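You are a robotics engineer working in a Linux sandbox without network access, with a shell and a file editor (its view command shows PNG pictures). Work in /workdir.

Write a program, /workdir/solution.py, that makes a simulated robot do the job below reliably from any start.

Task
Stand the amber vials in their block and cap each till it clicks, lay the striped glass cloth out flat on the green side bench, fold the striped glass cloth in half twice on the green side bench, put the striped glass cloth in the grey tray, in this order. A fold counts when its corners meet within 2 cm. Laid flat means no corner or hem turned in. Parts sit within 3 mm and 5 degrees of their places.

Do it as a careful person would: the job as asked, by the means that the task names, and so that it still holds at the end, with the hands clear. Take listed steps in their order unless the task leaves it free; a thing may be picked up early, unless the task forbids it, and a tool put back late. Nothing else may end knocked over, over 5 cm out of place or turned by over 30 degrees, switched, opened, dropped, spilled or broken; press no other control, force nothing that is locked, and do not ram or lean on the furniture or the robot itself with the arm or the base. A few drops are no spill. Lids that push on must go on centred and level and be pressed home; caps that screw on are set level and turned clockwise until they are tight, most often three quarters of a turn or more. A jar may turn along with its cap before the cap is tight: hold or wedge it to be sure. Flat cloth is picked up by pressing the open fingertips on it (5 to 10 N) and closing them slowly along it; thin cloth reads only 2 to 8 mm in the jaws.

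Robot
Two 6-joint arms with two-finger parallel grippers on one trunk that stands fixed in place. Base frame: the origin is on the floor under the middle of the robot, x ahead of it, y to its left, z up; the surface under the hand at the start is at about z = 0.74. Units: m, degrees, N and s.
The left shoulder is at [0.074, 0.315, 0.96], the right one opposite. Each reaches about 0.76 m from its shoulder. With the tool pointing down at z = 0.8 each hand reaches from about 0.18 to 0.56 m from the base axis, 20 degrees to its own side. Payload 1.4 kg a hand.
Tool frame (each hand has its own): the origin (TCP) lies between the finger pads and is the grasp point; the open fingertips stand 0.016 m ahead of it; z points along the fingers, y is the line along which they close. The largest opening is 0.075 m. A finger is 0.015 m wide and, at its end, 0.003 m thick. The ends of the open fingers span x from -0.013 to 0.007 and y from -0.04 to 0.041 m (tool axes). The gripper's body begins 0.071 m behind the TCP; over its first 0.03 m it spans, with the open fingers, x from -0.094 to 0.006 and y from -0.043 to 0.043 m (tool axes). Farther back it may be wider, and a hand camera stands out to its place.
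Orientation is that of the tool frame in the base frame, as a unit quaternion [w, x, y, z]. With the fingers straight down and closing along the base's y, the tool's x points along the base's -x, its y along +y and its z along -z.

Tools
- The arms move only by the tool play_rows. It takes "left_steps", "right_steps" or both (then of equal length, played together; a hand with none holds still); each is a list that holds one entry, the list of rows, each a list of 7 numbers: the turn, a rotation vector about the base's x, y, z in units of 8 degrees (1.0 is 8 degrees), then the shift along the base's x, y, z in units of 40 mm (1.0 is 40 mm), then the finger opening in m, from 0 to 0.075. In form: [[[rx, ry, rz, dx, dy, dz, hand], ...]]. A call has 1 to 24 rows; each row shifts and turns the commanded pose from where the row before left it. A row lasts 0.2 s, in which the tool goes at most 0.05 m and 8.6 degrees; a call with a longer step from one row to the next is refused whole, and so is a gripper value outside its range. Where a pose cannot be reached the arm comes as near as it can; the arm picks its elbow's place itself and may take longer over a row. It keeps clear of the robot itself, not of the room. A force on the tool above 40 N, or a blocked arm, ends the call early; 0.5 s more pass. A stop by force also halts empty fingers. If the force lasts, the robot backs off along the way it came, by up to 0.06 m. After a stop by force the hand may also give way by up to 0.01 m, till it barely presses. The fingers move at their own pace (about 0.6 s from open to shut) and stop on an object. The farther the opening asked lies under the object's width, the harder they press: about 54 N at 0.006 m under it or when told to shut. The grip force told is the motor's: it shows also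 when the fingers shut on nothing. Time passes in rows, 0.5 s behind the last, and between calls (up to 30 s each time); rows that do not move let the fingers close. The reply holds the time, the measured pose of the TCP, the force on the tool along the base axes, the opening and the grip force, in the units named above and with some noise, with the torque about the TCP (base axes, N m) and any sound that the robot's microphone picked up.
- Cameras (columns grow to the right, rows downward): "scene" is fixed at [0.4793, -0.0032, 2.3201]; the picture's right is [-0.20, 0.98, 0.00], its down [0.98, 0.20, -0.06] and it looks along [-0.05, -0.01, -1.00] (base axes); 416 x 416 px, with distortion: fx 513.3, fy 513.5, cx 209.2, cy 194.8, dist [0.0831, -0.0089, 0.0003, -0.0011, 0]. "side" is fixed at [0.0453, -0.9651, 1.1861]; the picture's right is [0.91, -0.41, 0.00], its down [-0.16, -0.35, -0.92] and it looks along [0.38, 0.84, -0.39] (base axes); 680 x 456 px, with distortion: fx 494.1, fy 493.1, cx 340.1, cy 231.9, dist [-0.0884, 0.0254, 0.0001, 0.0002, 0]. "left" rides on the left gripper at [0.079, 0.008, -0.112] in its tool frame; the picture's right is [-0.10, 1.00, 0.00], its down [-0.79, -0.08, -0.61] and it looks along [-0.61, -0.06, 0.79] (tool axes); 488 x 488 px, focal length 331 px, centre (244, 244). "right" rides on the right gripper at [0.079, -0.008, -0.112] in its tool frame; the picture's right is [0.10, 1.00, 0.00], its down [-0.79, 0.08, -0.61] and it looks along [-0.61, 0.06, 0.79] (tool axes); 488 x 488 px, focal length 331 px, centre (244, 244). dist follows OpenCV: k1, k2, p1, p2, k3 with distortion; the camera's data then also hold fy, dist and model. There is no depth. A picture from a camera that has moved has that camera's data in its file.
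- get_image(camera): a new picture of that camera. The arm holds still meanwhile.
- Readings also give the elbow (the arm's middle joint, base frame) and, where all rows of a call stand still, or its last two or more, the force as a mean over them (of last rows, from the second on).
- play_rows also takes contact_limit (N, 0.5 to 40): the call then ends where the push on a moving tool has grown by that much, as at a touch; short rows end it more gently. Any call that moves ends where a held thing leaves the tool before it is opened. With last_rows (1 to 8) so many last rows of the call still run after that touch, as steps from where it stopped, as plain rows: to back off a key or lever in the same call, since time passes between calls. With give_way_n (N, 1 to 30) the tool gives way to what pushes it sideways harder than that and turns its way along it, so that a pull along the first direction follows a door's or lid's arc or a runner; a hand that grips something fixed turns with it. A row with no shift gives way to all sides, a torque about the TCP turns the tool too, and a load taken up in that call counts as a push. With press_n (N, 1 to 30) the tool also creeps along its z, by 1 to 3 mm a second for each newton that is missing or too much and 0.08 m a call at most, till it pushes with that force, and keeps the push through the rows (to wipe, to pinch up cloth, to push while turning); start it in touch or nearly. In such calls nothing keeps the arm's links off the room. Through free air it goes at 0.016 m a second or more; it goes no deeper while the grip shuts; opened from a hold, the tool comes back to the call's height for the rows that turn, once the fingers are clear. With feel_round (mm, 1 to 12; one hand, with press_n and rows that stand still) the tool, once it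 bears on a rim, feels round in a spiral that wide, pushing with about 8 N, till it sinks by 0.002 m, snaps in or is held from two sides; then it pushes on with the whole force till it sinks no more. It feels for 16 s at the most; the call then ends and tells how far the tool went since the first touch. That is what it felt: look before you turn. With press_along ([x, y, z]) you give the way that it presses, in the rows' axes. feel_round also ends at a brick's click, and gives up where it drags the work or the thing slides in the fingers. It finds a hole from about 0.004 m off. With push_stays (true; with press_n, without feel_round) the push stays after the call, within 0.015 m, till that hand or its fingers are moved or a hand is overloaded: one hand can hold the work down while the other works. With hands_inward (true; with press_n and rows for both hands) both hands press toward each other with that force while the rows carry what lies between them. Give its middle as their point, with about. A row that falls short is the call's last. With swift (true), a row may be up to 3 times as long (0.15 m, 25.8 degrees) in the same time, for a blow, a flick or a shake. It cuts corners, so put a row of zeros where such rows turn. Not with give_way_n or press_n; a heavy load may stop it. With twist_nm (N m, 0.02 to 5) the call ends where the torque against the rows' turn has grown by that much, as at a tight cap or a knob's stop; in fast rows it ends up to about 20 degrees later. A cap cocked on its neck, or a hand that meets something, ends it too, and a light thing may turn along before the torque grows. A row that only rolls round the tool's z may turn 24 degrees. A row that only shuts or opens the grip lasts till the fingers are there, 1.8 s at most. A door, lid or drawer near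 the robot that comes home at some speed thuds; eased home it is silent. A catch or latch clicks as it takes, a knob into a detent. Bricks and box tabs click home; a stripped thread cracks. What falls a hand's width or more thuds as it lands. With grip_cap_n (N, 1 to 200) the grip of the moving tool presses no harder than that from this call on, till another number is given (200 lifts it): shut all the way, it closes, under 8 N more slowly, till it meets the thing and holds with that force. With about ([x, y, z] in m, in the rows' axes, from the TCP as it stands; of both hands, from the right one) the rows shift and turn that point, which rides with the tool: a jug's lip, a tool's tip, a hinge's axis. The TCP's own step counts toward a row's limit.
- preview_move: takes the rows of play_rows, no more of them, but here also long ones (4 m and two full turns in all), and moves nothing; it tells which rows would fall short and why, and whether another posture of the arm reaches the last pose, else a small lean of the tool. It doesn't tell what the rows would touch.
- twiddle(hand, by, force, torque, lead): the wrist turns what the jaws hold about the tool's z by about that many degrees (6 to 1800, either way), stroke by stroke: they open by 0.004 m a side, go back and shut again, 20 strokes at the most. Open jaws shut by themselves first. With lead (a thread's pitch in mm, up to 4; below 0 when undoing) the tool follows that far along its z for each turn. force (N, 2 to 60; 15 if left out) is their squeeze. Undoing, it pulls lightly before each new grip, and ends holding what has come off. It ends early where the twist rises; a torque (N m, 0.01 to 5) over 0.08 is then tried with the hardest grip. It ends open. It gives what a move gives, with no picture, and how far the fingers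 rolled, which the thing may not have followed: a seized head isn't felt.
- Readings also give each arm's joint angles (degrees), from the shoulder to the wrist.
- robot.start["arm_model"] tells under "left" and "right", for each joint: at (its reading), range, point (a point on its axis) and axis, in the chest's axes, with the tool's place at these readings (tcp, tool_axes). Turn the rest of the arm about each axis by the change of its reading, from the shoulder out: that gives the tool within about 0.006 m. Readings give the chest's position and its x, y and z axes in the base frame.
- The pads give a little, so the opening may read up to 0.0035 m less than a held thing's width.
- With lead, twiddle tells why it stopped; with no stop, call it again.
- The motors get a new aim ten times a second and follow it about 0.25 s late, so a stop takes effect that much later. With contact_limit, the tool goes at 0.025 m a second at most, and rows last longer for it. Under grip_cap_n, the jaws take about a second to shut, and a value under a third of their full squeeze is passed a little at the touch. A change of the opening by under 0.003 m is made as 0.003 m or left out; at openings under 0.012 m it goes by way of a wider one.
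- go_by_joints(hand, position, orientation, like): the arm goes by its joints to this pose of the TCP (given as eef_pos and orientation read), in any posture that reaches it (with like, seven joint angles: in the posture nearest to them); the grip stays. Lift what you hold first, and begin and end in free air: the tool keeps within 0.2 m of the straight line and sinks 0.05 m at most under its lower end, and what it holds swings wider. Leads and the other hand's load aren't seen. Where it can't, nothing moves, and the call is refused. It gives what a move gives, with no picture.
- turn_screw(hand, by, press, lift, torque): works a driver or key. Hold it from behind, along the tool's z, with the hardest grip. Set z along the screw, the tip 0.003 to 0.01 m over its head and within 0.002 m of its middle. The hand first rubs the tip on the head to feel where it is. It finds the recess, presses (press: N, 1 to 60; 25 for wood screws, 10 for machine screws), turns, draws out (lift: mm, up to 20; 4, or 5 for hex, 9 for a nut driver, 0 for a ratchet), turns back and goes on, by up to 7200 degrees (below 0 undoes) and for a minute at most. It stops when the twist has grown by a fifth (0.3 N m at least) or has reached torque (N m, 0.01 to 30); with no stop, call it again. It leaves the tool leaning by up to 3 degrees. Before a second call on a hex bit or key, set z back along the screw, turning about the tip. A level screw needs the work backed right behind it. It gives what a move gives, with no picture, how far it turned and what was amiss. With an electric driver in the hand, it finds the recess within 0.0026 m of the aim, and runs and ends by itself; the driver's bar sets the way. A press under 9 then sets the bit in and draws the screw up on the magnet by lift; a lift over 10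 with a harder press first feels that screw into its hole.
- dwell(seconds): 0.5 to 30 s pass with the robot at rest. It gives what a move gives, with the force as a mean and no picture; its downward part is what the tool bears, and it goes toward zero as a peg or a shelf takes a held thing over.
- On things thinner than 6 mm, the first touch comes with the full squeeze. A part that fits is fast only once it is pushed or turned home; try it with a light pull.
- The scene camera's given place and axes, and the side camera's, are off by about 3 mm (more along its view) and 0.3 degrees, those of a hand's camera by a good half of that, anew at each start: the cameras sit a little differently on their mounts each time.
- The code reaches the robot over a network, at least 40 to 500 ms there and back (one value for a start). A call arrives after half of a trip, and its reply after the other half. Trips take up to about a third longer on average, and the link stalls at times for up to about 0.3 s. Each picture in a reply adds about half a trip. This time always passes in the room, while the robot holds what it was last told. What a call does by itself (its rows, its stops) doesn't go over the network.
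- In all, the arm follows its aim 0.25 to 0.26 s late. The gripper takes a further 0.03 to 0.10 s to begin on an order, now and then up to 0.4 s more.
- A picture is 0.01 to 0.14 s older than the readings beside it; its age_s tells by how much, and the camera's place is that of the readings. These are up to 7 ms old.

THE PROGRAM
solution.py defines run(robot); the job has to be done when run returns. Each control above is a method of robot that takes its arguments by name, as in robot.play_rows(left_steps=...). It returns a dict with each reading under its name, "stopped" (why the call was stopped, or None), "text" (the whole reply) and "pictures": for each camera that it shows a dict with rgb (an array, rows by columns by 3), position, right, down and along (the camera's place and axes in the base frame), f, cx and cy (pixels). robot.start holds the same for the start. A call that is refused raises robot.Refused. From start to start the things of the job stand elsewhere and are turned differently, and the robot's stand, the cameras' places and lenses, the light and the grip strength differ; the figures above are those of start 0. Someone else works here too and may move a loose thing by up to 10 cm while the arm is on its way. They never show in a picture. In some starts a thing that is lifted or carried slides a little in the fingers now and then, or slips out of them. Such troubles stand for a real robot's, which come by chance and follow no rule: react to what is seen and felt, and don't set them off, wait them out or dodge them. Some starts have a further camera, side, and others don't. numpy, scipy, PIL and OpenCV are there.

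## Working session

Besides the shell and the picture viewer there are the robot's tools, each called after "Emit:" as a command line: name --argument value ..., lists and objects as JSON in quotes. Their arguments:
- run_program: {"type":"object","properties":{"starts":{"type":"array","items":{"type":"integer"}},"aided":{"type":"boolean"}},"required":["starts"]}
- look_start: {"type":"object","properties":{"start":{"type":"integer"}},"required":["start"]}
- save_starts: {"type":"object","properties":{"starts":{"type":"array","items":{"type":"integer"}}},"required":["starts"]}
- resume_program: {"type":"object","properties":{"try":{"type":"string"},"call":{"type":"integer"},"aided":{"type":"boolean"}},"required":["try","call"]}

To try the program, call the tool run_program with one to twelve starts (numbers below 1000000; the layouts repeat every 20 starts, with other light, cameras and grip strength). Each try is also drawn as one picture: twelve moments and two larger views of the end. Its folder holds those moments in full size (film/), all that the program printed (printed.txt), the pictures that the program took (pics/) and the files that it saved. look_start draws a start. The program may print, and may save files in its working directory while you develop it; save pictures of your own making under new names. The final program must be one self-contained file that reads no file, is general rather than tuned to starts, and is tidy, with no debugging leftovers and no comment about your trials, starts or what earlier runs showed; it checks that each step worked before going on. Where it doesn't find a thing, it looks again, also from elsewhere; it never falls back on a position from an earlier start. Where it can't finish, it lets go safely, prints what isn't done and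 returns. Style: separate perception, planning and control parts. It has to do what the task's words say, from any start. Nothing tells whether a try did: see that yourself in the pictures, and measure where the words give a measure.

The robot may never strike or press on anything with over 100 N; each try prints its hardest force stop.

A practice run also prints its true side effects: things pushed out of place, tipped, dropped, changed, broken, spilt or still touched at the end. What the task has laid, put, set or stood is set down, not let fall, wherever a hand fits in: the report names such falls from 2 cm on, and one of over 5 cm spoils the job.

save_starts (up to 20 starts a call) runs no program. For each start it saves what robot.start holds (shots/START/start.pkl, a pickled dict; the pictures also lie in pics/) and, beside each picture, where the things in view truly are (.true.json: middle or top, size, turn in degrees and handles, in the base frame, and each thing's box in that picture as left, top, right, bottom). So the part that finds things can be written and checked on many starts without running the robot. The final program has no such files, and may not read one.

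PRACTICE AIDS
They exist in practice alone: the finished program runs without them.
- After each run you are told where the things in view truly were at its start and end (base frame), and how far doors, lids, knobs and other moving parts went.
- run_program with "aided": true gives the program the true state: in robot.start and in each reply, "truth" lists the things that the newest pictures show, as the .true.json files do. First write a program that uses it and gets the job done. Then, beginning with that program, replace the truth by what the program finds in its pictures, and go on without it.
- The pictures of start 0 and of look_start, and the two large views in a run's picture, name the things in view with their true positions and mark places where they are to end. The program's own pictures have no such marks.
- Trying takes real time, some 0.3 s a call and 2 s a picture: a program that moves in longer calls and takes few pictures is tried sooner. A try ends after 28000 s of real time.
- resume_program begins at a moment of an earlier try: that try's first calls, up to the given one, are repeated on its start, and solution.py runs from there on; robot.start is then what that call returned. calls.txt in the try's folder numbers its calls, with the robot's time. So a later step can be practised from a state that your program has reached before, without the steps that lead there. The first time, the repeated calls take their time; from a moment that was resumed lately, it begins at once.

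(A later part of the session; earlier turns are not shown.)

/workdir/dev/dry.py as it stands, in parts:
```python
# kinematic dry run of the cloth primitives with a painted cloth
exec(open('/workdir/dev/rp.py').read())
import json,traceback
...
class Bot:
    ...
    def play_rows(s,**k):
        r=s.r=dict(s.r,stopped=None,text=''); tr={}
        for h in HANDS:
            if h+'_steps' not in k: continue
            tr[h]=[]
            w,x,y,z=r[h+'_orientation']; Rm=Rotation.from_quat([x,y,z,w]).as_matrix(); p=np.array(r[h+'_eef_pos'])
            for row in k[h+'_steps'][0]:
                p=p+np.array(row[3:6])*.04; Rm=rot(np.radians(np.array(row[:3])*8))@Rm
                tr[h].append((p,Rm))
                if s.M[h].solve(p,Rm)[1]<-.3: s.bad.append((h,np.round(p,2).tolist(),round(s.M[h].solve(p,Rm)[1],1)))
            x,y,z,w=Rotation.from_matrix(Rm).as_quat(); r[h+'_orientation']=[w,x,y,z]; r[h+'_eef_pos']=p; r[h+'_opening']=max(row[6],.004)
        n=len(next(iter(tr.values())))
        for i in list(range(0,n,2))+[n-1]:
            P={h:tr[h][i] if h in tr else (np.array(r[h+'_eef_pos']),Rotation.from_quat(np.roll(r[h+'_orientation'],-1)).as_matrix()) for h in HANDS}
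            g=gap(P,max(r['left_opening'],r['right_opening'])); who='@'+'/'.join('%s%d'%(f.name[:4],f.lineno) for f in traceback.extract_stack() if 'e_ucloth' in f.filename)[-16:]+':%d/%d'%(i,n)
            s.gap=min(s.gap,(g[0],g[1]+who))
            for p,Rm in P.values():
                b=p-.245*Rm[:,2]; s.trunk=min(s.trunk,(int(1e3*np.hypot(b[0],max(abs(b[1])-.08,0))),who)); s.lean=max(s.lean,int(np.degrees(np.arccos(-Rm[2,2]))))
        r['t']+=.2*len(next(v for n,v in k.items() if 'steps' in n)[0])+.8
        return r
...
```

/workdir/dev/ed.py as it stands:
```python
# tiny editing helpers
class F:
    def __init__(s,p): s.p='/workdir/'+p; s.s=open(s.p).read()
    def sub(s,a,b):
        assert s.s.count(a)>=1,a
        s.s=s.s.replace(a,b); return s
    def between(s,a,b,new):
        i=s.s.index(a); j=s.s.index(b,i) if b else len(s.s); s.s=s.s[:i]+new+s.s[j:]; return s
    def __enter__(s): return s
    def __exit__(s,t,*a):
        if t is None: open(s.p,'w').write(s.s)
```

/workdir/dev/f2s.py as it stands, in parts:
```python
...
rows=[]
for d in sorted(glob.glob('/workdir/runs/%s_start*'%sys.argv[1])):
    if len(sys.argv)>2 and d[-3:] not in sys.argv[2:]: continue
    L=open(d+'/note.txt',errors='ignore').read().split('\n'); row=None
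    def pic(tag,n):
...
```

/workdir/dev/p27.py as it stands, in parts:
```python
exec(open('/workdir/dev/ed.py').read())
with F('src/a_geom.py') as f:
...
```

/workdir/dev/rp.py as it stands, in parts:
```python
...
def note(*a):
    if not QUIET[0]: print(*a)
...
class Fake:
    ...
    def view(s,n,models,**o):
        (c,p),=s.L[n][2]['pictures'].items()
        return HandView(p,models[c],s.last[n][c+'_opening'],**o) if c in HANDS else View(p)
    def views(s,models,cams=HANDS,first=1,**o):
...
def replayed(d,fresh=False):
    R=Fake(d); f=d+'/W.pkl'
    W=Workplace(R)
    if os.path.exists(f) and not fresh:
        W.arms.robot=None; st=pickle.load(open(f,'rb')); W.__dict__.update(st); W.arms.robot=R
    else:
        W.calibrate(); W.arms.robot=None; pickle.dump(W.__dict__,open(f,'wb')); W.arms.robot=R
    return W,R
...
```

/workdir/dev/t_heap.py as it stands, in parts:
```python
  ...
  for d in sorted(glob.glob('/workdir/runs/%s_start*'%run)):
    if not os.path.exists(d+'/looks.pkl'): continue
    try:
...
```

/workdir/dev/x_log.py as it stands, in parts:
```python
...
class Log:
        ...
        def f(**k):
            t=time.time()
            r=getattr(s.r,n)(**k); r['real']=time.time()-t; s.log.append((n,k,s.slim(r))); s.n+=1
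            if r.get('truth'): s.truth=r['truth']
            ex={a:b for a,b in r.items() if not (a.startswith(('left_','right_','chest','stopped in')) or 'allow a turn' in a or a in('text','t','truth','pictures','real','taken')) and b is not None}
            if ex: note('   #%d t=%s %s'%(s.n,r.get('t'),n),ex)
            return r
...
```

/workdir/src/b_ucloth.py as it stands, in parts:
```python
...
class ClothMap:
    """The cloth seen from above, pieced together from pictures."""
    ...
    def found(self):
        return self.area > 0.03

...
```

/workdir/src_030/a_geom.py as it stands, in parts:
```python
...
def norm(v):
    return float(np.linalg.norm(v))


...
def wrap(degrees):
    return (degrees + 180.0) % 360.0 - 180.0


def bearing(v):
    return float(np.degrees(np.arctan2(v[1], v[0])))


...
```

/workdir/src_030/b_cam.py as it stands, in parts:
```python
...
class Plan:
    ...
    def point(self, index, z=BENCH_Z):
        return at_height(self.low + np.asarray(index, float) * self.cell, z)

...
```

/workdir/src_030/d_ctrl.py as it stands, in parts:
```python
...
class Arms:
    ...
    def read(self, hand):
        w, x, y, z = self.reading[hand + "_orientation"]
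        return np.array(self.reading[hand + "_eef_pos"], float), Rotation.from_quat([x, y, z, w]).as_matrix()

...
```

```bash
cd /workdir; cat > dev/t_trail.py <<'EOF'
exec(open('/workdir/dev/rp.py').read())
import re,sys
rows=[]
for run in sys.argv[1:]:
  for d in sorted(glob.glob('runs/%s_start*'%run)):
    try: lines=open(d+'/note.txt').read().split('\n'); looks={l['n']:l for l in pickle.load(open(d+'/looks.pkl','rb'))}
    except Exception as e: continue
    W=R=None; last=None
    for i,l in enumerate(lines):
        if l.startswith('T look'): last=int(l.split()[3])
        if l.startswith('V hang'):
            nxt=next((j for j in range(i+1,len(lines)) if lines[j].startswith('T look')),None)
            if nxt is None or any('TROUBLE' in x for x in lines[i:nxt]): continue
            n2=int(lines[nxt].split()[3]); pr=[x for x in lines[i:nxt] if 'pressed' in x]
            if not pr or last not in looks or n2 not in looks: continue
            hand='left' if "('l'" in pr[0] else 'right'; heading=float(re.findall(r'array\(\[\s*(-?[\d.]+),\s*(-?[\d.]+)\]\), ',pr[0])[0][0])
            if W is None: W,R=replayed(d)
            def cmap(n):
                lk=looks[n]; W.survey.tray.pose=lk['tray']; W.survey.block.pose=lk['block']
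                return ClothMap([R.view(k,W.models) for k in lk['ns']],W.survey)
            tr=[(k,np.array(R.L[k][2][hand+'_eef_pos']),R.L[k][2][hand+'_opening']) for k in range(last,n2) if hand+'_eef_pos' in R.L[k][2]]
            k0,p0,_=next(t for t in tr if t[2]<.008)
            m0,m1=cmap(last),cmap(n2)
            tip=min(m0.tips,key=lambda t:norm((t.point+.028*t.inward-p0)[:2]))
            rel=wrap(bearing(tip.inward)-heading)
            pe=[t for t in tr if t[2]<.008][-1][1]
            far=max(m1.tips,key=lambda t:norm((t.point-pe)[:2])); C=looks[n2]['C']
            fc=C[np.argmax(np.linalg.norm(C[:,:2]-pe[:2],axis=1))]
            C0=looks[last]['C']; held=np.linalg.norm(C0[:,:2]-tip.point[:2],axis=1).min()
            rows.append((abs(rel),d[5:],last,hand,round(rel),round(tip.match,2),int(held*1e3),int(norm((far.point-pe)[:2])*1e3),round(far.match,2),int(norm((fc-far.point)[:2])*1e3)))
for r in sorted(rows): print(r[1:])
EOF
time python3 dev/t_trail.py 028 029 030
```

```text
Traceback (most recent call last):
  File "/workdir/dev/t_trail.py", line 24, in <module>
    tip=min(m0.tips,key=lambda t:norm((t.point+.028*t.inward-p0)[:2]))
            ^^^^^^^
  File "/workdir/src/b_ucloth.py", line 133, in tips
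    for point in cv2.approxPolyDP(cv2.convexHull(rim[:, :2].astype(np.float32)), 0.008, True)[:, 0]:
                 ~~~~~~~~~~~~~~~~^^^^^^^^^^^^^^^^^^^^^^^^^^^^^^^^^^^^^^^^^^^^^^^^^^^^^^^^^^^^
cv2.error: OpenCV(4.12.0) /io/opencv/modules/imgproc/src/approx.cpp:690: error: (-215:Assertion failed) npoints >= 0 && (depth == CV_32S || depth == CV_32F) in function 'approxPolyDP'


real	0m5.543s
user	0m4.885s
sys	0m0.559s
```

```bash
cd /workdir; python3 - <<'EOF'
exec(open('/workdir/dev/ed.py').read())
with F('dev/t_trail.py') as f:
    f.sub("            tip=min(m0.tips","            if not(m0.found() and m1.found()): print('nf',d,last); continue\n            tip=min(m0.tips")
EOF
time python3 dev/t_trail.py 028 029 030
```

```text
nf runs/028_start320 772
nf runs/028_start322 729
nf runs/028_start330 546
nf runs/028_start333 763
nf runs/028_start336 678
nf runs/028_start338 715
('028_start330', 733, 'right', 0, np.float64(0.02), 48, 362, np.float64(-0.01), 74)
('028_start320', 323, 'left', 0, np.float64(0.66), 1, 488, np.float64(0.94), 3)
('029_start378', 47, 'left', 0, np.float64(0.04), 58, 344, np.float64(-0.04), 4)
('029_start358', 49, 'left', 0, np.float64(0.07), 58, 338, 0.0, 39)
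('030_start416', 48, 'left', 0, np.float64(-0.16), 114, 356, np.float64(0.57), 157)
('029_start398', 47, 'left', 0, np.float64(0.07), 60, 348, np.float64(0.8), 106)
('028_start322', 754, 'right', 0, np.float64(0.0), 132, 375, np.float64(0.58), 5)
('029_start356', 48, 'left', 0, np.float64(-0.12), 115, 358, np.float64(0.17), 2)
('028_start330', 570, 'left', 0, np.float64(0.22), 5, 380, np.float64(-0.53), 3)
('030_start436', 47, 'left', 0, 0.0, 75, 359, np.float64(0.45), 77)
('028_start324', 619, 'left', 0, 0.0, 9, 455, 0.0, 3)
('030_start418', 48, 'left', 0, np.float64(0.06), 58, 408, np.float64(0.64), 4)
('028_start334', 307, 'right', 0, np.float64(0.78), 2, 440, 0.0, 49)
('029_start396', 48, 'left', 0, 0.0, 78, 377, np.float64(0.28), 97)
('028_start324', 256, 'left', 0, np.float64(-0.05), 112, 385, np.float64(0.91), 28)
('028_start322', 263, 'left', 0, 0.0, 68, 372, np.float64(0.83), 2)
('028_start320', 797, 'right', 0, np.float64(0.83), 101, 378, np.float64(0.91), 3)
('029_start398', 127, 'left', 0, 0.0, 36, 367, np.float64(-0.76), 76)
('030_start438', 49, 'left', 0, np.float64(0.06), 57, 396, np.float64(0.54), 25)
('030_start458', 47, 'left', 0, np.float64(0.06), 57, 364, np.float64(0.27), 93)
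('028_start338', 276, 'left', 0, np.float64(0.03), 55, 425, np.float64(0.87), 6)
('030_start456', 48, 'left', 0, 0.0, 80, 414, np.float64(0.8), 1)
('028_start321', 328, 'right', 0, np.float64(0.45), 14, 427, np.float64(0.01), 119)
('028_start333', 786, 'right', 0, np.float64(-0.01), 25, 377, np.float64(0.55), 77)
('028_start326', 441, 'right', 0, 0.0, 5, 454, np.float64(-0.16), 79)
('029_start376', 48, 'right', 15, np.float64(0.57), 0, 483, np.float64(-0.74), 154)
('028_start336', 268, 'right', 15, np.float64(0.6), 0, 510, np.float64(-0.24), 43)
('028_start334', 893, 'right', 165, np.float64(-0.11), 84, 428, np.float64(0.51), 1)
('028_start336', 701, 'right', -180, np.float64(0.7), 130, 216, np.float64(0.81), 149)
('029_start368', 67, 'left', -180, 0.0, 49, 347, 0.0, 52)
('030_start450', 49, 'left', -180, np.float64(0.63), 3, 497, np.float64(0.3), 47)
('030_start408', 49, 'left', 180, np.float64(0.48), 4, 485, np.float64(0.75), 42)
('028_start338', 817, 'left', 180, np.float64(0.93), 1, 519, np.float64(0.12), 5)
('028_start324', 716, 'left', -180, np.float64(0.07), 17, 472, 0.0, 6)
('029_start350', 47, 'left', -180, np.float64(0.63), 4, 496, np.float64(0.68), 1)
('028_start330', 316, 'left', 180, np.float64(0.61), 3, 505, np.float64(0.91), 3)
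('030_start428', 48, 'left', 180, np.float64(0.48), 4, 509, np.float64(0.2), 63)
('030_start410', 47, 'left', 180, np.float64(0.62), 3, 496, 0.0, 69)
('029_start370', 66, 'left', -180, np.float64(0.01), 49, 382, np.float64(0.1), 1)
('028_start326', 358, 'right', 180, np.float64(0.75), 0, 457, np.float64(0.62), 74)
('030_start430', 66, 'left', -180, np.float64(-0.13), 49, 338, np.float64(-0.47), 85)
('028_start328', 355, 'left', 180, np.float64(0.58), 3, 498, np.float64(0.74), 5)
('030_start448', 48, 'left', 180, np.float64(0.4), 3, 499, np.float64(0.65), 5)
('029_start388', 48, 'left', 180, np.float64(0.37), 1, 511, np.float64(-0.33), 32)
('028_start326', 926, 'right', 180, np.float64(0.07), 31, 451, np.float64(0.76), 4)
('028_start329', 587, 'left', -180, np.float64(0.74), 49, 392, np.float64(0.48), 43)
('029_start348', 50, 'left', -180, np.float64(0.45), 3, 474, np.float64(0.01), 61)
('028_start338', 738, 'right', -180, 0.0, 34, 414, np.float64(-0.13), 6)
('028_start333', 341, 'right', -180, np.float64(0.64), 2, 433, np.float64(0.69), 9)
('028_start336', 726, 'right', -180, np.float64(0.81), 93, 360, np.float64(0.83), 4)
('028_start330', 648, 'left', 180, np.float64(0.93), 4, 408, np.float64(0.01), 28)
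('028_start329', 267, 'right', -180, 0.0, 54, 445, np.float64(0.9), 2)
('028_start329', 666, 'right', 180, 0.0, 3, 465, np.float64(0.14), 76)
('029_start390', 65, 'left', -180, np.float64(0.58), 5, 468, np.float64(-0.09), 70)
real	1m37.254s
user	1m29.012s
sys	0m5.267s
```

```bash
cd /workdir; python3 dev/t_f3.py 031 | cut -c1-230; grep -h "lowest" runs/031_start*/note.txt | awk '{print $3,$4,$5,$6}' | head -70 | tr '\n' ';'
```

```text
031_start468 #207 0.018 B op 6.0 edge-c -3 hem-c -1 bottom moved [0,2] top-bottom [0,-15,4] [4,-8,4] at  [ 0. -1. 13.]
031_start476 #227 0.018 B op 2.2 edge-c -2 hem-c 0 bottom moved [2,-11] top-bottom [-19,-18,4] [-10,0,6] at  [ 5. -9. 36.]
031_start490 #432 0.03 A op 4.0 edge-c -3 hem-c -3 bottom moved [3,-1] top-bottom [-2,-4,4] [-12,-9,10] at  [ 1.  2. 11.]
031_start508 #224 0.0 B op 6.3 edge-c -2 hem-c -3 bottom moved [4,0] top-bottom [-10,-16,20] [-6,-10,10] at  [ 1. -2. 14.]
031_start516 #272 0.0 B op 3.7 edge-c 0 hem-c 2 bottom moved [0,-13] top-bottom [-6,-11,10] [0,-5,7] at  [  2. -11.  40.]
[436. -8. 869.] error;[ 448. -13. 1167.];[ 453. -34. 1063.];[491. -21. 946.] error;[492. -8. 826.] error;[ 380. -1. 1167.];[ 375. -13. 1071.];[385. -40. 967.] error;[419. -55. 859.] error;[418. -44. 857.] error;[423. -67. 855.] error;[466. -70. 893.] error;[465. -70. 899.] error;[465. -68. 898.] error;[465. -69. 899.] error;[466. -70. 897.] error;[461. -66. 904.] error;[506. 72. 912.] error;[496. 75. 797.] error;[505. 68. 855.] error;[506. 70. 847.] error;[506. 68. 851.] error;[502. 67. 858.] error;[ 460. -106. 942.];[ 453. -104. 824.];[438. 101. 945.] error;[423. 111. 858.] error;[393. -89. 920.] error;[335. 43. 925.] error;[342. 30. 835.] error;[429. 13. 929.] error;[368. 73. 957.] error;[386. 94. 859.] error;[ 408. -101. 926.];[307. 46.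 963.] error;[297. 37. 880.] error;[433. 82. 869.] error;[ 518. -47. 1211.];[ 505. -45. 1080.];[491. -53. 956.] error;[ 518. 76. 1011.];[ 502. 163. 1006.];[488. 33. 780.] error;[476. 50. 852.] error;[477. 55. 852.] error;[477. 54. 850.] error;[392. -26. 887.] error;[392. -33. 883.] error;[365. 1. 916.] error;[376. -44. 815.] error;[370. -11. 854.] error;[358. 103. 918.] error;[387. 109. 816.] error;[394. 107. 821.] error;[398. 110. 814.] error;[382. 104. 849.] error;[393. 36. 907.] error;[368. -4. 789.] error;[376. 22. 859.] error;[378. 12. 857.] error;[502. -5. 946.] error;[507. 10. 833.] error;[372. -89. 940.] error;[361. -94. 848.] error;[508. -37. 880.] error;[387. -73. 895.] error;[413. -65. 862.] error;[418. -68. 863.] error;[416. -67. 863.] error;[419. -68. 865.] error;
```

```bash
cd /workdir; for s in 468 490 516; do grep -A22 "FOLD 2" runs/031_start$s/note.txt | grep -E "^T |STOW|FOLD|lifted|measures|mism" | cut -c1-200; grep -A16 "STOW" runs/031_start$s/note.txt | grep -E "^T |STOW|FOLD|lifted|measures|mism" | cut -c1-200; echo; done
```

```text
FOLD 2 0.018 B
  lifted ('l', 0.006)
T turned # 183 t None [[457,333,745],[445,330,741],[449,189,832],[451,191,837]] 0.29 top 0.843 d01,32,03,12,02,13 13 5 169 167 168 169
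T over # 187 t None [[457,333,745],[445,330,741],[446,266,789],[448,267,795]] 0.26 top 0.804 d01,32,03,12,02,13 13 6 83 80 80 83
T laid # 192 t None [[456,340,744],[445,338,741],[447,285,756],[448,288,769]] 0.26 top 0.791 d01,32,03,12,02,13 11 13 58 55 57 57
T look # 207 t 298.0 [[453,345,748],[442,343,741],[448,329,749],[451,336,749]] 0.26 top 0.765 d01,32,03,12,02,13 13 7 9 17 16 13
  measures [181. 173. 173. 171. 170.] [242. 243. 242.] [-2. -3.] [181. 246.] [0.8  0.93 0.84 0.74] 6
  mismatch 0.91
  measures [181. 173. 173. 171. 170.] [242. 243. 242.] [-2. -3.] [181. 246.] [0.8  0.93 0.84 0.74] 6
STOW
STOW
  lifted 0.0027
T carried # 233 t None [[485,145,747],[475,145,741],[476,118,753],[480,125,754]] 0.25 top 0.826 d01,32,03,12,02,13 11 8 21 29 29 24
T laid # 236 t None [[476,-45,752],[467,-45,745],[468,-77,757],[471,-70,757]] 0.26 top 0.771 d01,32,03,12,02,13 11 7 25 34 33 28

FOLD 2 0.03 A
  lifted ('l', 0.004)
T turned # 415 t None [[450,208,835],[433,201,839],[453,334,741],[455,332,743]] 0.29 top 0.839 d01,32,03,12,02,13 18 3 154 166 157 163
T over # 420 t None [[447,279,799],[430,272,803],[453,334,741],[455,332,744]] 0.26 top 0.806 d01,32,03,12,02,13 18 4 76 90 80 87
T laid # 423 t None [[448,309,772],[432,304,774],[453,336,741],[455,335,743]] 0.26 top 0.792 d01,32,03,12,02,13 16 3 39 50 41 49
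T look # 432 t None [[451,333,745],[441,328,751],[452,338,741],[454,336,742]] 0.26 top 0.762 d01,32,03,12,02,13 12 3 5 17 6 17
  measures [175. 173. 172. 171. 170.] [238. 240. 239.] [-6. -5.] [175. 243.] [0.8  0.9  0.7  0.93] 8
  mismatch 0.74
  measures [175. 173. 172. 171. 170.] [238. 240. 239.] [-6. -5.] [175. 243.] [0.8  0.9  0.7  0.93] 8
STOW
  lifted 0.0029
T carried # 454 t None [[476,124,748],[467,119,749],[478,142,741],[479,140,742]] 0.25 top 0.825 d01,32,03,12,02,13 10 2 17 26 19 25
T laid # 457 t None [[477,-71,750],[470,-78,751],[481,-50,745],[482,-50,747]] 0.27 top 0.768 d01,32,03,12,02,13 9 2 21 30 21 30
T look # 466 t None [[477,-71,750],[470,-77,751],[481,-50,745],[482,-50,747]] 0.27 top 0.766 d01,32,03,12,02,13 9 2 21 29 21 29
STOW
  lifted 0.0029
T carried # 454 t None [[476,124,748],[467,119,749],[478,142,741],[479,140,742]] 0.25 top 0.825 d01,32,03,12,02,13 10 2 17 26 19 25
T laid # 457 t None [[477,-71,750],[470,-78,751],[481,-50,745],[482,-50,747]] 0.27 top 0.768 d01,32,03,12,02,13 9 2 21 30 21 30
T look # 466 t None [[477,-71,750],[470,-77,751],[481,-50,745],[482,-50,747]] 0.27 top 0.766 d01,32,03,12,02,13 9 2 21 29 21 29
  measures [176. 172. 173. 173. 173.] [252. 250. 246.] [ 1. -5.] [181. 252.] [0.59 0.91 0.73 0.71] 6
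  measures [176. 172. 173. 173. 173.] [252. 250. 246.] [ 1. -5.] [181. 252.] [0.59 0.91 0.73 0.71] 6
  mismatch 1.81
  measures [176. 172. 173. 173. 173.] [252. 250. 246.] [ 1. -5.] [181. 252.] [0.59 0.91 0.73 0.71] 6

FOLD 2 0.0 B
  lifted ('l', 0.0037)
T turned # 248 t None [[454,196,827],[450,187,844],[451,322,741],[454,319,746]] 0.29 top 0.848 d01,32,03,12,02,13 19 6 147 169 152 164
T over # 254 t None [[451,278,793],[442,265,801],[451,322,741],[453,319,746]] 0.26 top 0.808 d01,32,03,12,02,13 17 6 62 83 68 77
T laid # 259 t None [[452,280,791],[443,268,799],[451,322,741],[453,319,746]] 0.26 top 0.809 d01,32,03,12,02,13 17 6 59 79 65 74
T look # 272 t None [[452,316,750],[446,310,753],[451,323,741],[453,319,745]] 0.26 top 0.776 d01,32,03,12,02,13 9 6 5 18 11 13
  measures [178. 172. 172. 172. 166.] [238. 235. 239.] [-3. -2.] [180. 240.] [0.58 0.88 0.74 0.63] 8
  mismatch 1.06
  measures [178. 172. 172. 172. 166.] [238. 235. 239.] [-3. -2.] [180. 240.] [0.58 0.88 0.74 0.63] 8
STOW
  lifted 0.0032
T carried # 296 t None [[464,108,749],[459,99,748],[465,126,741],[467,122,748]] 0.24 top 0.835 d01,32,03,12,02,13 10 8 14 28 19 24
T laid # 299 t None [[462,-85,752],[458,-94,752],[465,-63,745],[465,-65,752]] 0.26 top 0.782 d01,32,03,12,02,13 9 7 20 32 23 29
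T look # 308 t None [[462,-86,752],[459,-95,752],[466,-64,745],[465,-66,752]] 0.27 top 0.767 d01,32,03,12,02,13 9 7 20 32 23 29
STOW
  lifted 0.0032
T carried # 296 t None [[464,108,749],[459,99,748],[465,126,741],[467,122,748]] 0.24 top 0.835 d01,32,03,12,02,13 10 8 14 28 19 24
T laid # 299 t None [[462,-85,752],[458,-94,752],[465,-63,745],[465,-65,752]] 0.26 top 0.782 d01,32,03,12,02,13 9 7 20 32 23 29
T look # 308 t None [[462,-86,752],[459,-95,752],[466,-64,745],[465,-66,752]] 0.27 top 0.767 d01,32,03,12,02,13 9 7 20 32 23 29
  measures [181. 174. 174. 174. 173.] [255. 256. 253.] [-2. -4.] [183. 259.] [0.61 0.88 0.56 0.74] 8
  measures [181. 174. 174. 174. 173.] [255. 256. 253.] [-2. -4.] [183. 259.] [0.61 0.88 0.56 0.74] 8
  mismatch 2.38
  measures [181. 174. 174. 174. 173.] [255. 256. 253.] [-2. -4.] [183. 259.] [0.61 0.88 0.56 0.74] 8
```

```bash
cd /workdir; for s in 468 476 490 508 516; do echo $s; grep -B8 -A12 "FOLD 2" runs/031_start$s/note.txt | grep -E "^T look|^T over|offset|nip|  at|#[0-9]|TROUB" | cut -c1-200; done; cat dev/t_f3.py; sed -n 1,80p src/c_plan.py
```

```text
468
T look # 172 t None [[454,344,745],[441,341,741],[450,-133,741],[455,-132,741]] 0.5 top 0.759 d01,32,03,12,02,13 13 5 476 474 477 473
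  nip [ 397. -136.  740.] [391. 341. 740.] [ 0.396 -0.093  0.741  1.45  24.562  2.984] [ 0.392  0.31   0.74   2.121 24.562  0.   ]
T over # 187 t None [[457,333,745],[445,330,741],[446,266,789],[448,267,795]] 0.26 top 0.804 d01,32,03,12,02,13 13 6 83 80 80 83
  offset 10.5
  at [ 0. -1. 13.]
T look # 207 t 298.0 [[453,345,748],[442,343,741],[448,329,749],[451,336,749]] 0.26 top 0.765 d01,32,03,12,02,13 13 7 9 17 16 13
476
T look # 194 t 316.3 [[452,-139,750],[448,-130,746],[446,337,741],[449,336,746]] 0.51 top 0.757 d01,32,03,12,02,13 10 5 475 467 476 466
  nip [ 397. -137.  740.] [387. 337. 740.] [ 0.397 -0.094  0.741  0.69  26.75   2.984] [ 0.388  0.306  0.74   0.725 26.75   0.   ]
T over # 207 t None [[441,286,801],[416,234,792],[446,326,741],[450,324,746]] 0.26 top 0.801 d01,32,03,12,02,13 58 6 67 109 72 106
  offset 11.3
  at [ 5. -9. 36.]
T look # 227 t 363.5 [[439,326,750],[430,307,747],[447,327,741],[451,324,746]] 0.26 top 0.78 d01,32,03,12,02,13 21 7 12 26 12 27
490
T look # 404 t None [[454,-136,746],[444,-136,747],[449,339,741],[451,337,742]] 0.5 top 0.757 d01,32,03,12,02,13 10 3 473 475 475 473
  nip [ 408. -139.  740.] [398. 335. 740.] [ 0.407 -0.096  0.741  0.725 26.438  2.984] [ 0.399  0.304  0.74   2.175 26.438  0.   ]
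T over # 420 t None [[447,279,799],[430,272,803],[453,334,741],[455,332,744]] 0.26 top 0.806 d01,32,03,12,02,13 18 4 76 90 80 87
  offset 4.0
  at [ 1.  2. 11.]
T look # 432 t None [[451,333,745],[441,328,751],[452,338,741],[454,336,742]] 0.26 top 0.762 d01,32,03,12,02,13 12 3 5 17 6 17
508
T look # 188 t None [[446,348,741],[450,343,741],[458,-126,743],[455,-130,741]] 0.5 top 0.757 d01,32,03,12,02,13 6 5 478 469 474 473
  nip [ 381. -130.  740.] [366. 342. 740.] [ 0.379 -0.087  0.741  2.862 19.562  2.984] [ 0.368  0.311  0.74   2.231 19.562  0.   ]
T over # 204 t None [[448,339,743],[452,334,743],[446,282,797],[422,250,779]] 0.26 top 0.805 d01,32,03,12,02,13 6 43 99 75 78 96
  offset 8.5
  at [ 1. -2. 14.]
T look # 224 t 342.4 [[450,348,741],[453,343,742],[445,335,752],[442,330,761]] 0.27 top 0.767 d01,32,03,12,02,13 5 10 28 15 17 25
516
T look # 237 t None [[448,-140,743],[443,-141,743],[450,336,741],[453,332,746]] 0.5 top 0.759 d01,32,03,12,02,13 5 7 472 477 476 473
  nip [ 373. -140.  740.] [378. 336. 740.] [ 0.374 -0.097  0.741 -1.414 21.75   2.984] [ 0.377  0.305  0.74  -2.936 21.75   0.   ]
T over # 254 t None [[451,278,793],[442,265,801],[451,322,741],[453,319,746]] 0.26 top 0.808 d01,32,03,12,02,13 17 6 62 83 68 77
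  offset 16.0
  at [  2. -11.  40.]
T look # 272 t None [[452,316,750],[446,310,753],[451,323,741],[453,319,745]] 0.26 top 0.776 d01,32,03,12,02,13 9 6 5 18 11 13
import re,sys,glob,numpy as np
def C(l): return np.array(eval(re.search(r'\[\[.*\]\]',l).group(0)),float)
I=lambda v:str(np.round(v).astype(int).tolist()).replace(' ','')
for run in sys.argv[1:]:
  for d in sorted(glob.glob('/workdir/runs/%s_start*'%run)):
    L=open(d+'/note.txt',errors='ignore').read().split('\n'); cur=None; last=None
    for l in L:
        if l.startswith('FOLD 2'): cur=dict(head=re.sub("[{}':,]",'',l[7:]),b=last,op=None,laid=None,at='')
        if cur and l.startswith('  lifted'): cur['op']=float(re.findall(r'0\.\d+',l)[0])*1e3
        if cur and l.startswith('  nip'): cur['nip']=[np.array(x.split(),float) for x in re.findall(r'\[([^\]]*)\]',l)]
        if cur and l.startswith('  at'): cur['at']=l[4:]
        if cur and l.startswith('T laid') and '[[' in l: cur['laid']=C(l)
        if l.startswith('T look') and '[[' in l:
            last=C(l)
            if cur and 'nip' in cur:
                b=cur['b']; o=np.argsort(b[:,1]); top,bot=o[:2],o[2:]; top=top[np.argsort(b[top,2])]; e,h,s,t=cur['nip'][:4]
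                print(d[-12:],'#'+l.split()[3],cur['head'],'op',cur['op'],'edge-c %d hem-c %d'%(e[1]-b[top,1].mean(),h[1]-b[bot,1].mean()),'bottom moved',I((last[bot]-b[bot]).mean(0)[:2]),'top-bottom',I(last[top[0]]-last[bot].mean(0)),I(last[top[1]]-last[bot].mean(0)),'at',cur['at'])
            cur=None


# =====================================================================================================
# Planning: paths, views and grips
# =====================================================================================================

def line(model, start, end, count):
    """Poses from start to end: straight where the arm can, else by way of its joints."""
    (p0, R0), (p1, R1) = start, end
    turn, parts = rotvec(R1 @ R0.T), np.arange(1, count + 1) / count
    poses = [(p0 + (p1 - p0) * s, rot(turn * s) @ R0) for s in parts]
    if min(model.margin(p, R) for p, R in poses) < min(model.margin(p0, R0), model.margin(p1, R1), 1.5) - 0.2:
        q0, q1 = model.joints(p0, R0), model.joints(p1, R1)
        poses = [model.pose(q0 + (q1 - q0) * s) for s in parts]
    return poses


def plan_rows(models, poses, jaws, stations, speed, turn_speed=38.0):
    """One (position, axes, opening) per row and hand, from the present poses through the stations."""
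    hands = [h for h in HANDS if any(h in station for station in stations)]
    tracks, jaws = {h: [] for h in hands}, dict(jaws)
    for station in stations:
        goals = {h: (np.asarray(station[h][0], float), station[h][1]) if h in station else poses[h] for h in hands}
        jaws.update({h: station[h][2] for h in station if len(station[h]) > 2})
        count = 1
        while True:
            lines = {h: line(models[h], poses[h], goals[h], count) for h in hands}
            excess = max(max(norm(b[0] - a[0]) / speed, np.degrees(norm(rotvec(b[1] @ a[1].T))) / turn_speed)
                         for h in hands for a, b in zip([poses[h]] + lines[h], lines[h])) / 0.2
            if excess <= 1.0 or count > 200:
                break
            count = max(count + 1, int(np.ceil(count * excess)))
        for h in hands:
            tracks[h] += [(p, R, jaws[h]) for p, R in lines[h]]
        poses = goals
    return tracks


def lookout(model, outward, heading):
    """A high pose near the arm's base, turned this many degrees to the arm's own side."""
    side = np.sign(model.base[1])
    return at_height(model.base, 1.0) + 0.22 * direction(side * outward), tool_axes(side * heading, 5)


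def gaze(model, target, distance, turn=0.0, tilt=0.0, row=120):
    """A pose from which the hand camera sees the target clear of the fingers, as near to the wishes as the arm gets."""
    sight = model.seat[1] @ unit([0, (row - 244) / 331, 1])
    options = [(abs(t - tilt) + 0.3 * abs(a - turn), t, a) for t in range(-20, 61, 4) for a in turn + np.arange(-90, 91, 15)]
    for _, t, a in sorted(options):
        R = tool_axes(model.radial(target) + a, t)
        p = target - R @ (distance * sight + model.seat[0])
        if p[2] > BENCH_Z + 0.10 and model.margin(p, R) > 3 and model.distance(p) > 0.17:
            return p, R
    return None


def hand_cloud(model, opening):
    """Points on the fingers, the gripper's body, the wrist and the camera, in the tool's axes."""
    corners = gripper_slabs(opening).reshape(-1, 2, 2, 2, 3)
    steps = [np.array([(1 - s, s) for s in np.linspace(0, 1, n)]) for n in (4, 5, 2)]
    points = np.einsum("ai,bj,ck,nijkx->nabcx", *steps, corners).reshape(-1, 3)
    wrist = [circle(0.036, 10)[0] + (0, 0, z) for z in (-0.1, -0.13, -0.16)]
    camera = model.seat[0] + np.array(np.meshgrid(*[(-0.013, 0.013)] * 3)).reshape(3, -1).T
    rod = np.linspace(model.seat[0], (0.02, 0, model.seat[0][2]), 5) + (0, 0, 0.008)
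    return np.vstack([points, *wrist, camera, rod])


class Room:
    """What a hand must keep clear of: posts (x, y, radius, top) on the bench, and the wall behind it."""

    def __init__(self, posts, survey):
        self.posts, self.wall = np.array(posts, float).reshape(-1, 4), survey.bench.pose[0] + BENCH_DEPTH
        self.on_bench = lambda spot: survey.ends[0] + 0.06 < spot[1] < survey.ends[1] - 0.06

    def clearance(self, points):
        beside = np.linalg.norm(points[:, None, :2] - self.posts[:, :2], axis=2) - self.posts[:, 2]
        return min(np.maximum(beside, 2 * (points[:, 2:] - self.posts[:, 3])).min(initial=1.0), self.wall - points[:, 0].max())


class Grip:
```

```bash
cd /workdir; python3 dev/t_f3.py 028 029 030 | cut -c1-200; grep -h "OPT = " src_028/e_ucloth.py src_029/e_ucloth.py; cat dev/dry.py; sed -n 1,214p src/a_geom.py | grep -n "def \|class "
```

```text
028_start320 #705 lean 55.0 apex 0.13  op 4.0 edge-c 2 hem-c 13 bottom moved [4,0] top-bottom [6,0,22] [2,-6,24] at  [ 0. -0. 10.]
028_start321 #950 lean 55.0 apex 0.17  op 2.6 edge-c -10 hem-c 11 bottom moved [2,-3] top-bottom [-18,-6,11] [2,2,12] at  [ 1.  0. 12.]
028_start322 #663 lean 40.0 apex 0.13  op 3.9 edge-c 1 hem-c 12 bottom moved [3,-2] top-bottom [-4,-3,15] [-2,6,18] at  [-1. -1. 11.]
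028_start324 #863 lean 55.0 apex 0.17  op 2.5 edge-c 0 hem-c 17 bottom moved [3,3] top-bottom [0,2,22] [12,4,5] at  [-0. -0.  9.]
028_start326 #824 lean 55.0 apex 0.13  op 7.0 edge-c 1 hem-c 2 bottom moved [2,-8] top-bottom [-20,-20,20] [-8,-2,16] at  [ 1. -1. 12.]
028_start329 #576 lean 55.0 apex 0.13  op 9.799999999999999 edge-c -9 hem-c -1 bottom moved [4,15] top-bottom [2,-256,3] [-2,-23,1] at  [ 1.  1. 11.]
028_start330 #486 lean 55.0 apex 0.17  op 3.4 edge-c -2 hem-c -1 bottom moved [7,2] top-bottom [-34,-29,38] [-6,-6,20] at  [-3. -2. 12.]
028_start333 #697 lean 55.0 apex 0.13  op 4.1000000000000005 edge-c -4 hem-c 5 bottom moved [0,2] top-bottom [-16,-19,28] [-6,10,3] at  [ 1.  2. 10.]
028_start336 #608 lean 40.0 apex 0.17  op 2.3 edge-c 0 hem-c 16 bottom moved [0,0] top-bottom [-55,-74,12] [-6,16,12] at  [ 1.  2. 12.]
028_start338 #652 lean 55.0 apex 0.13  op 3.4 edge-c 0 hem-c 14 bottom moved [7,5] top-bottom [-11,1,10] [-2,1,8] at  [-0. -0. 12.]
029_start348 #508 apex 0.13 bias 0.014  op 3.6 edge-c -7 hem-c 0 bottom moved [3,13] top-bottom [0,-14,20] [-12,-16,8] at  [ 1. -0. 13.]
029_start356 #306 apex 0.1 bias 0.014  op 2.8 edge-c -3 hem-c 0 bottom moved [-26,7] top-bottom [-30,-48,35] [12,18,0] at  [21. 15. 23.]
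029_start370 #541 apex 0.13 bias 0.014  op 2.2 edge-c -3 hem-c -2 bottom moved [4,-1] top-bottom [-17,-12,23] [-14,-14,30] at  [-1. -1. 10.]
030_start410 #228 apex 0.12 bias 0.016  op 3.7 edge-c 2 hem-c 2 bottom moved [-2,0] top-bottom [-6,10,12] [2,16,6] at  [ 1.  1. 12.]
030_start428 #251 apex 0.12 bias 0.016  op 2.9 edge-c 0 hem-c 3 bottom moved [0,12] top-bottom [-74,-91,8] [-2,7,14] at  [ 3.  1. 13.]
030_start436 #265 apex 0.12 bias 0.016  op 5.4 edge-c 1 hem-c 1 bottom moved [0,-12] top-bottom [-5,24,4] [0,30,2] at  [-0. -3. 14.]
OPT = dict(nip=0.048, margin=0.01, press=13.0, apex=0.16, lean=50, bias=0.0, over=0.09, top=0.036, tweak=0.022, lean1=22, wide1=0.05, slack=1.0)
OPT = dict(nip=0.048, margin=0.01, press=13.0, apex=0.12, lean=55, bias=0.012, over=0.08, top=0.036, iron=10.0, inside=0.015, slant=0.0, order=(), lean1=22, wide1=0.05, slack=1.0)
# kinematic dry run of the cloth primitives with a painted cloth
exec(open('/workdir/dev/rp.py').read())
import json,traceback
def truth(*a): pass
def show(*a): pass
def mark_places(*a): pass
exec(open('/workdir/dev/keep.py').read())
def gap(P,o): return keep(M,P)
def vary(*a): pass
def closed(*a): pass
def closeup(*a): pass
def hanging(*a): pass
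LENGTHS=[]
def find_lowest_tip(views,survey,spot):
    C=CC[0]; h=max(HANDS,key=lambda h:C.tips.tip(h)[2]); tip=C.tips.tip(h)-LENGTHS[0]*UP+(.03,-.03,0)
    if tip[2]>BENCH_Z+.17: return None
    LENGTHS.pop(0); return tip
CC=[0]
if os.environ.get('NOTE'):
    def note(*a):
        if a[0].strip()==os.environ['NOTE']: print(*a[1:],end='; ')
CAL=pickle.load(open('/workdir/runs/016_start4/cal.pkl','rb'))
class Bot:
    class Refused(Exception): pass
    def __init__(s):
        s.start=CAL['start']; s.r=dict(s.start); s.r['t']=0; s.M={h:ArmModel(s.start,h) for h in HANDS}; s.poly=None; s.W=None; s.bad=[]; s.taut=.55; globals()['M']=s.M; s.gap=(999,''); s.trunk=(999,''); s.lean=0
    def play_rows(s,**k):
        r=s.r=dict(s.r,stopped=None,text=''); tr={}
        for h in HANDS:
            if h+'_steps' not in k: continue
            tr[h]=[]
            w,x,y,z=r[h+'_orientation']; Rm=Rotation.from_quat([x,y,z,w]).as_matrix(); p=np.array(r[h+'_eef_pos'])
            for row in k[h+'_steps'][0]:
                p=p+np.array(row[3:6])*.04; Rm=rot(np.radians(np.array(row[:3])*8))@Rm
                tr[h].append((p,Rm))
                if s.M[h].solve(p,Rm)[1]<-.3: s.bad.append((h,np.round(p,2).tolist(),round(s.M[h].solve(p,Rm)[1],1)))
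            x,y,z,w=Rotation.from_matrix(Rm).as_quat(); r[h+'_orientation']=[w,x,y,z]; r[h+'_eef_pos']=p; r[h+'_opening']=max(row[6],.004)
        n=len(next(iter(tr.values())))
        for i in list(range(0,n,2))+[n-1]:
            P={h:tr[h][i] if h in tr else (np.array(r[h+'_eef_pos']),Rotation.from_quat(np.roll(r[h+'_orientation'],-1)).as_matrix()) for h in HANDS}
            g=gap(P,max(r['left_opening'],r['right_opening'])); who='@'+'/'.join('%s%d'%(f.name[:4],f.lineno) for f in traceback.extract_stack() if 'e_ucloth' in f.filename)[-16:]+':%d/%d'%(i,n)
            s.gap=min(s.gap,(g[0],g[1]+who))
            for p,Rm in P.values():
                b=p-.245*Rm[:,2]; s.trunk=min(s.trunk,(int(1e3*np.hypot(b[0],max(abs(b[1])-.08,0))),who)); s.lean=max(s.lean,int(np.degrees(np.arccos(-Rm[2,2]))))
        r['t']+=.2*len(next(v for n,v in k.items() if 'steps' in n)[0])+.8
        return r
    def go_by_joints(s,**k): return s.r
    def get_image(s,camera):
        A=s.W.arms; m=A.model[camera]; p,Rm=A.read(camera); ax=Rm@m.seat[1]
        pic=dict(rgb=np.full((488,488,3),(110,150,118),np.uint8),position=p+Rm@m.seat[0],right=ax[:,0],down=ax[:,1],along=ax[:,2],f=331,cx=244,cy=244)
        v=HandView(pic,m,.075); (c,sx,sy,psi)=s.poly
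        P=v.on_plane(np.stack(np.meshgrid(np.arange(488),np.arange(488)),-1),.742)-c; P=P@rot([0,0,np.radians(psi)]); ins=(abs(P[...,0])<sx/2)&(abs(P[...,1])<sy/2)
        pic['rgb'][ins]=(200,190,180); pic['rgb'][ins&((P[...,0]+sx/2)%.056<.009)]=(160,50,45)
        return dict(s.r,pictures={camera:pic})
def setup(k):
    T=json.load(open(glob.glob('/workdir/shots/%d/**/*scene*.true.json'%k,recursive=True)[0])); T=T if isinstance(T,list) else T.get('things',T)
    g=lambda n:[t for t in T if n in t['name']][-1]; c=lambda t:np.array(t.get('centre',t.get('top')))
    B=Bot(); W=B.W=Workplace(B); S=W.survey=Survey(W.models); b,t=g('block'),g('tray')
    turn=lambda t:np.radians(([v for n,v in t.items() if 'turn' in n or 'yaw' in n][0]+90+90)%180-90)
    S.bench.put((c(b)[0]-.2,0,0)); S.block.put((*c(b)[:2],turn(b))); S.tray.put((*c(t)[:2],turn(t))); S.ends=(c(b)[1]-1.06,c(b)[1]+.32)
    Mover.find=lambda s:None
    return B,W,ClothWork(W)
def attempt(B,name,f):
    B.bad=[]; t=B.r['t']; B.gap=(999,''); B.trunk=(999,''); B.lean=0
    try: f(); res=''
    except Trouble as e: res='TROUBLE %s'%e
    except Exception: res=traceback.format_exc()[-600:]
    return ' %s %ds g%d%s t%d%s l%d %s%s'%(name,B.r['t']-t,*(B.gap if B.gap[0]<12 else (B.gap[0],'')),*(B.trunk if B.trunk[0]<195 else (B.trunk[0],'')),B.lean,res,B.bad[:1] or '')
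FLIP=[False]
def tell_quad(q): pass
def vial_gap(B,W):
    return 0
if __name__=='__main__':
  for k in [int(a) for a in sys.argv[1:]]:
    B,W,C=setup(k); out=[]; CC[0]=C
    def lookq(c,sx,sy,psi=0,y=None): B.poly=(c,sx,sy,psi); return C.look(y and "left")
    ap=C.tips.apart; C.tips.apart=lambda:min(ap(),B.taut)
    def act(kind,c,sx,sy,taut=9,side=0):
        m=lookq(c,sx,sy).seen; B.taut=taut
        G=single_grasps(m,W.models) if kind=='hang' else [g for g in edge_grasps(m) if g.side==side]
        if kind=='deep':
            for g in G: g.tips['left'].match=.3
        P=SpreadPlan(W.models); P.wide=.045; ch=P.best_of(G,C.room())
        if ch is None: raise Trouble('no grasp %d'%len(G))
        LENGTHS[:]=[.33,.48,.555]
        C.hang(*ch,.045) if kind=='hang' else C.spread_by(*ch,.045); B.taut=9
    out.append(attempt(B,'room',C.make_room))
    if not os.environ.get('FOLDS'):
        for y in (.1,-.1): out.append(attempt(B,'hang',lambda:act('hang',C.spot(y,y),.18,.25,.55)))
        for n in (1,-1): out.append(attempt(B,'edge%d'%n,lambda:act('edge',C.spot(),.336,.474,.43,n)))
        def unf(c,sx,sy):
            P=SpreadPlan(W.models); g,pl=P.choose(lookq(c,sx,sy),C.room()); assert P.wide<.04; B.taut=.43 if len(pl)>1 else .55; LENGTHS[:]=[.555]
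            C.hang(g,pl,P.wide) if len(pl)==1 else C.spread_by(g,pl,P.wide); B.taut=9
        out.append(attempt(B,'unf1',lambda:unf(C.crease+(.07,0,0),.168,.474))); out.append(attempt(B,'unf2',lambda:unf(C.crease+(.07,.118,0),.174,.237)))
        q=lookq(C.spot(),.336,.474)
        for n in range(4): out.append(attempt(B,'tw%d'%n,lambda:C.smooth_corner(*q.true_corner(n))))
    out.append(attempt(B,'f1',lambda:C.fold_lengthwise(lookq(C.spot(),.336,.474))))
    mid=C.crease+(.07,0,0)
    out.append(attempt(B,'f2',lambda:C.fold_across(lookq(mid,.168,.474,0,.1))))
    out.append(attempt(B,'stow',lambda:C.stow(lookq(mid+(0,.118,0),.174,.237,0,.1))))
    out.append(attempt(B,'lookt',lambda:C.look('right')))
    if k%2: out.append(attempt(B,'room2',C.make_room))
    out.append(attempt(B,'back',lambda:(C.put_back(C.tray),C.put_back(C.block))))
    print(k,'edge %.2f mid %.2f'%(C.edge,C.centre[1]),'|'.join(out),flush=True)
29:def vec(*values):
33:def unit(v):
38:def unit_rows(rows):
42:def norm(v):
46:def at_height(p, z):
50:def rot(v):
54:def rotvec(R):
58:def wrap(degrees):
62:def bearing(v):
66:def direction(degrees):
70:def tool_axes(heading, tilt=0.0, roll=0.0):
76:class Kinematics:
79:    def __init__(self, model, chest):
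96:    def chain(self, q):
106:    def forward(self, q):
109:    def solve(self, p, R, offsets=0.0):
133:    def balls(self, p, R):
143:    def radial(self, p):
146:    def distance(self, p):
150:class ArmModel(Kinematics):
157:    def __init__(self, start, hand):
167:    def shift(self):
174:    def deviation(self, q):
178:    def pose(self, q):
183:    def joints(self, p, R):
188:    def margin(self, p, R):
195:    def true_seat(self):
198:    def camera(self, p, R):
206:def gripper_slabs(opening):
```

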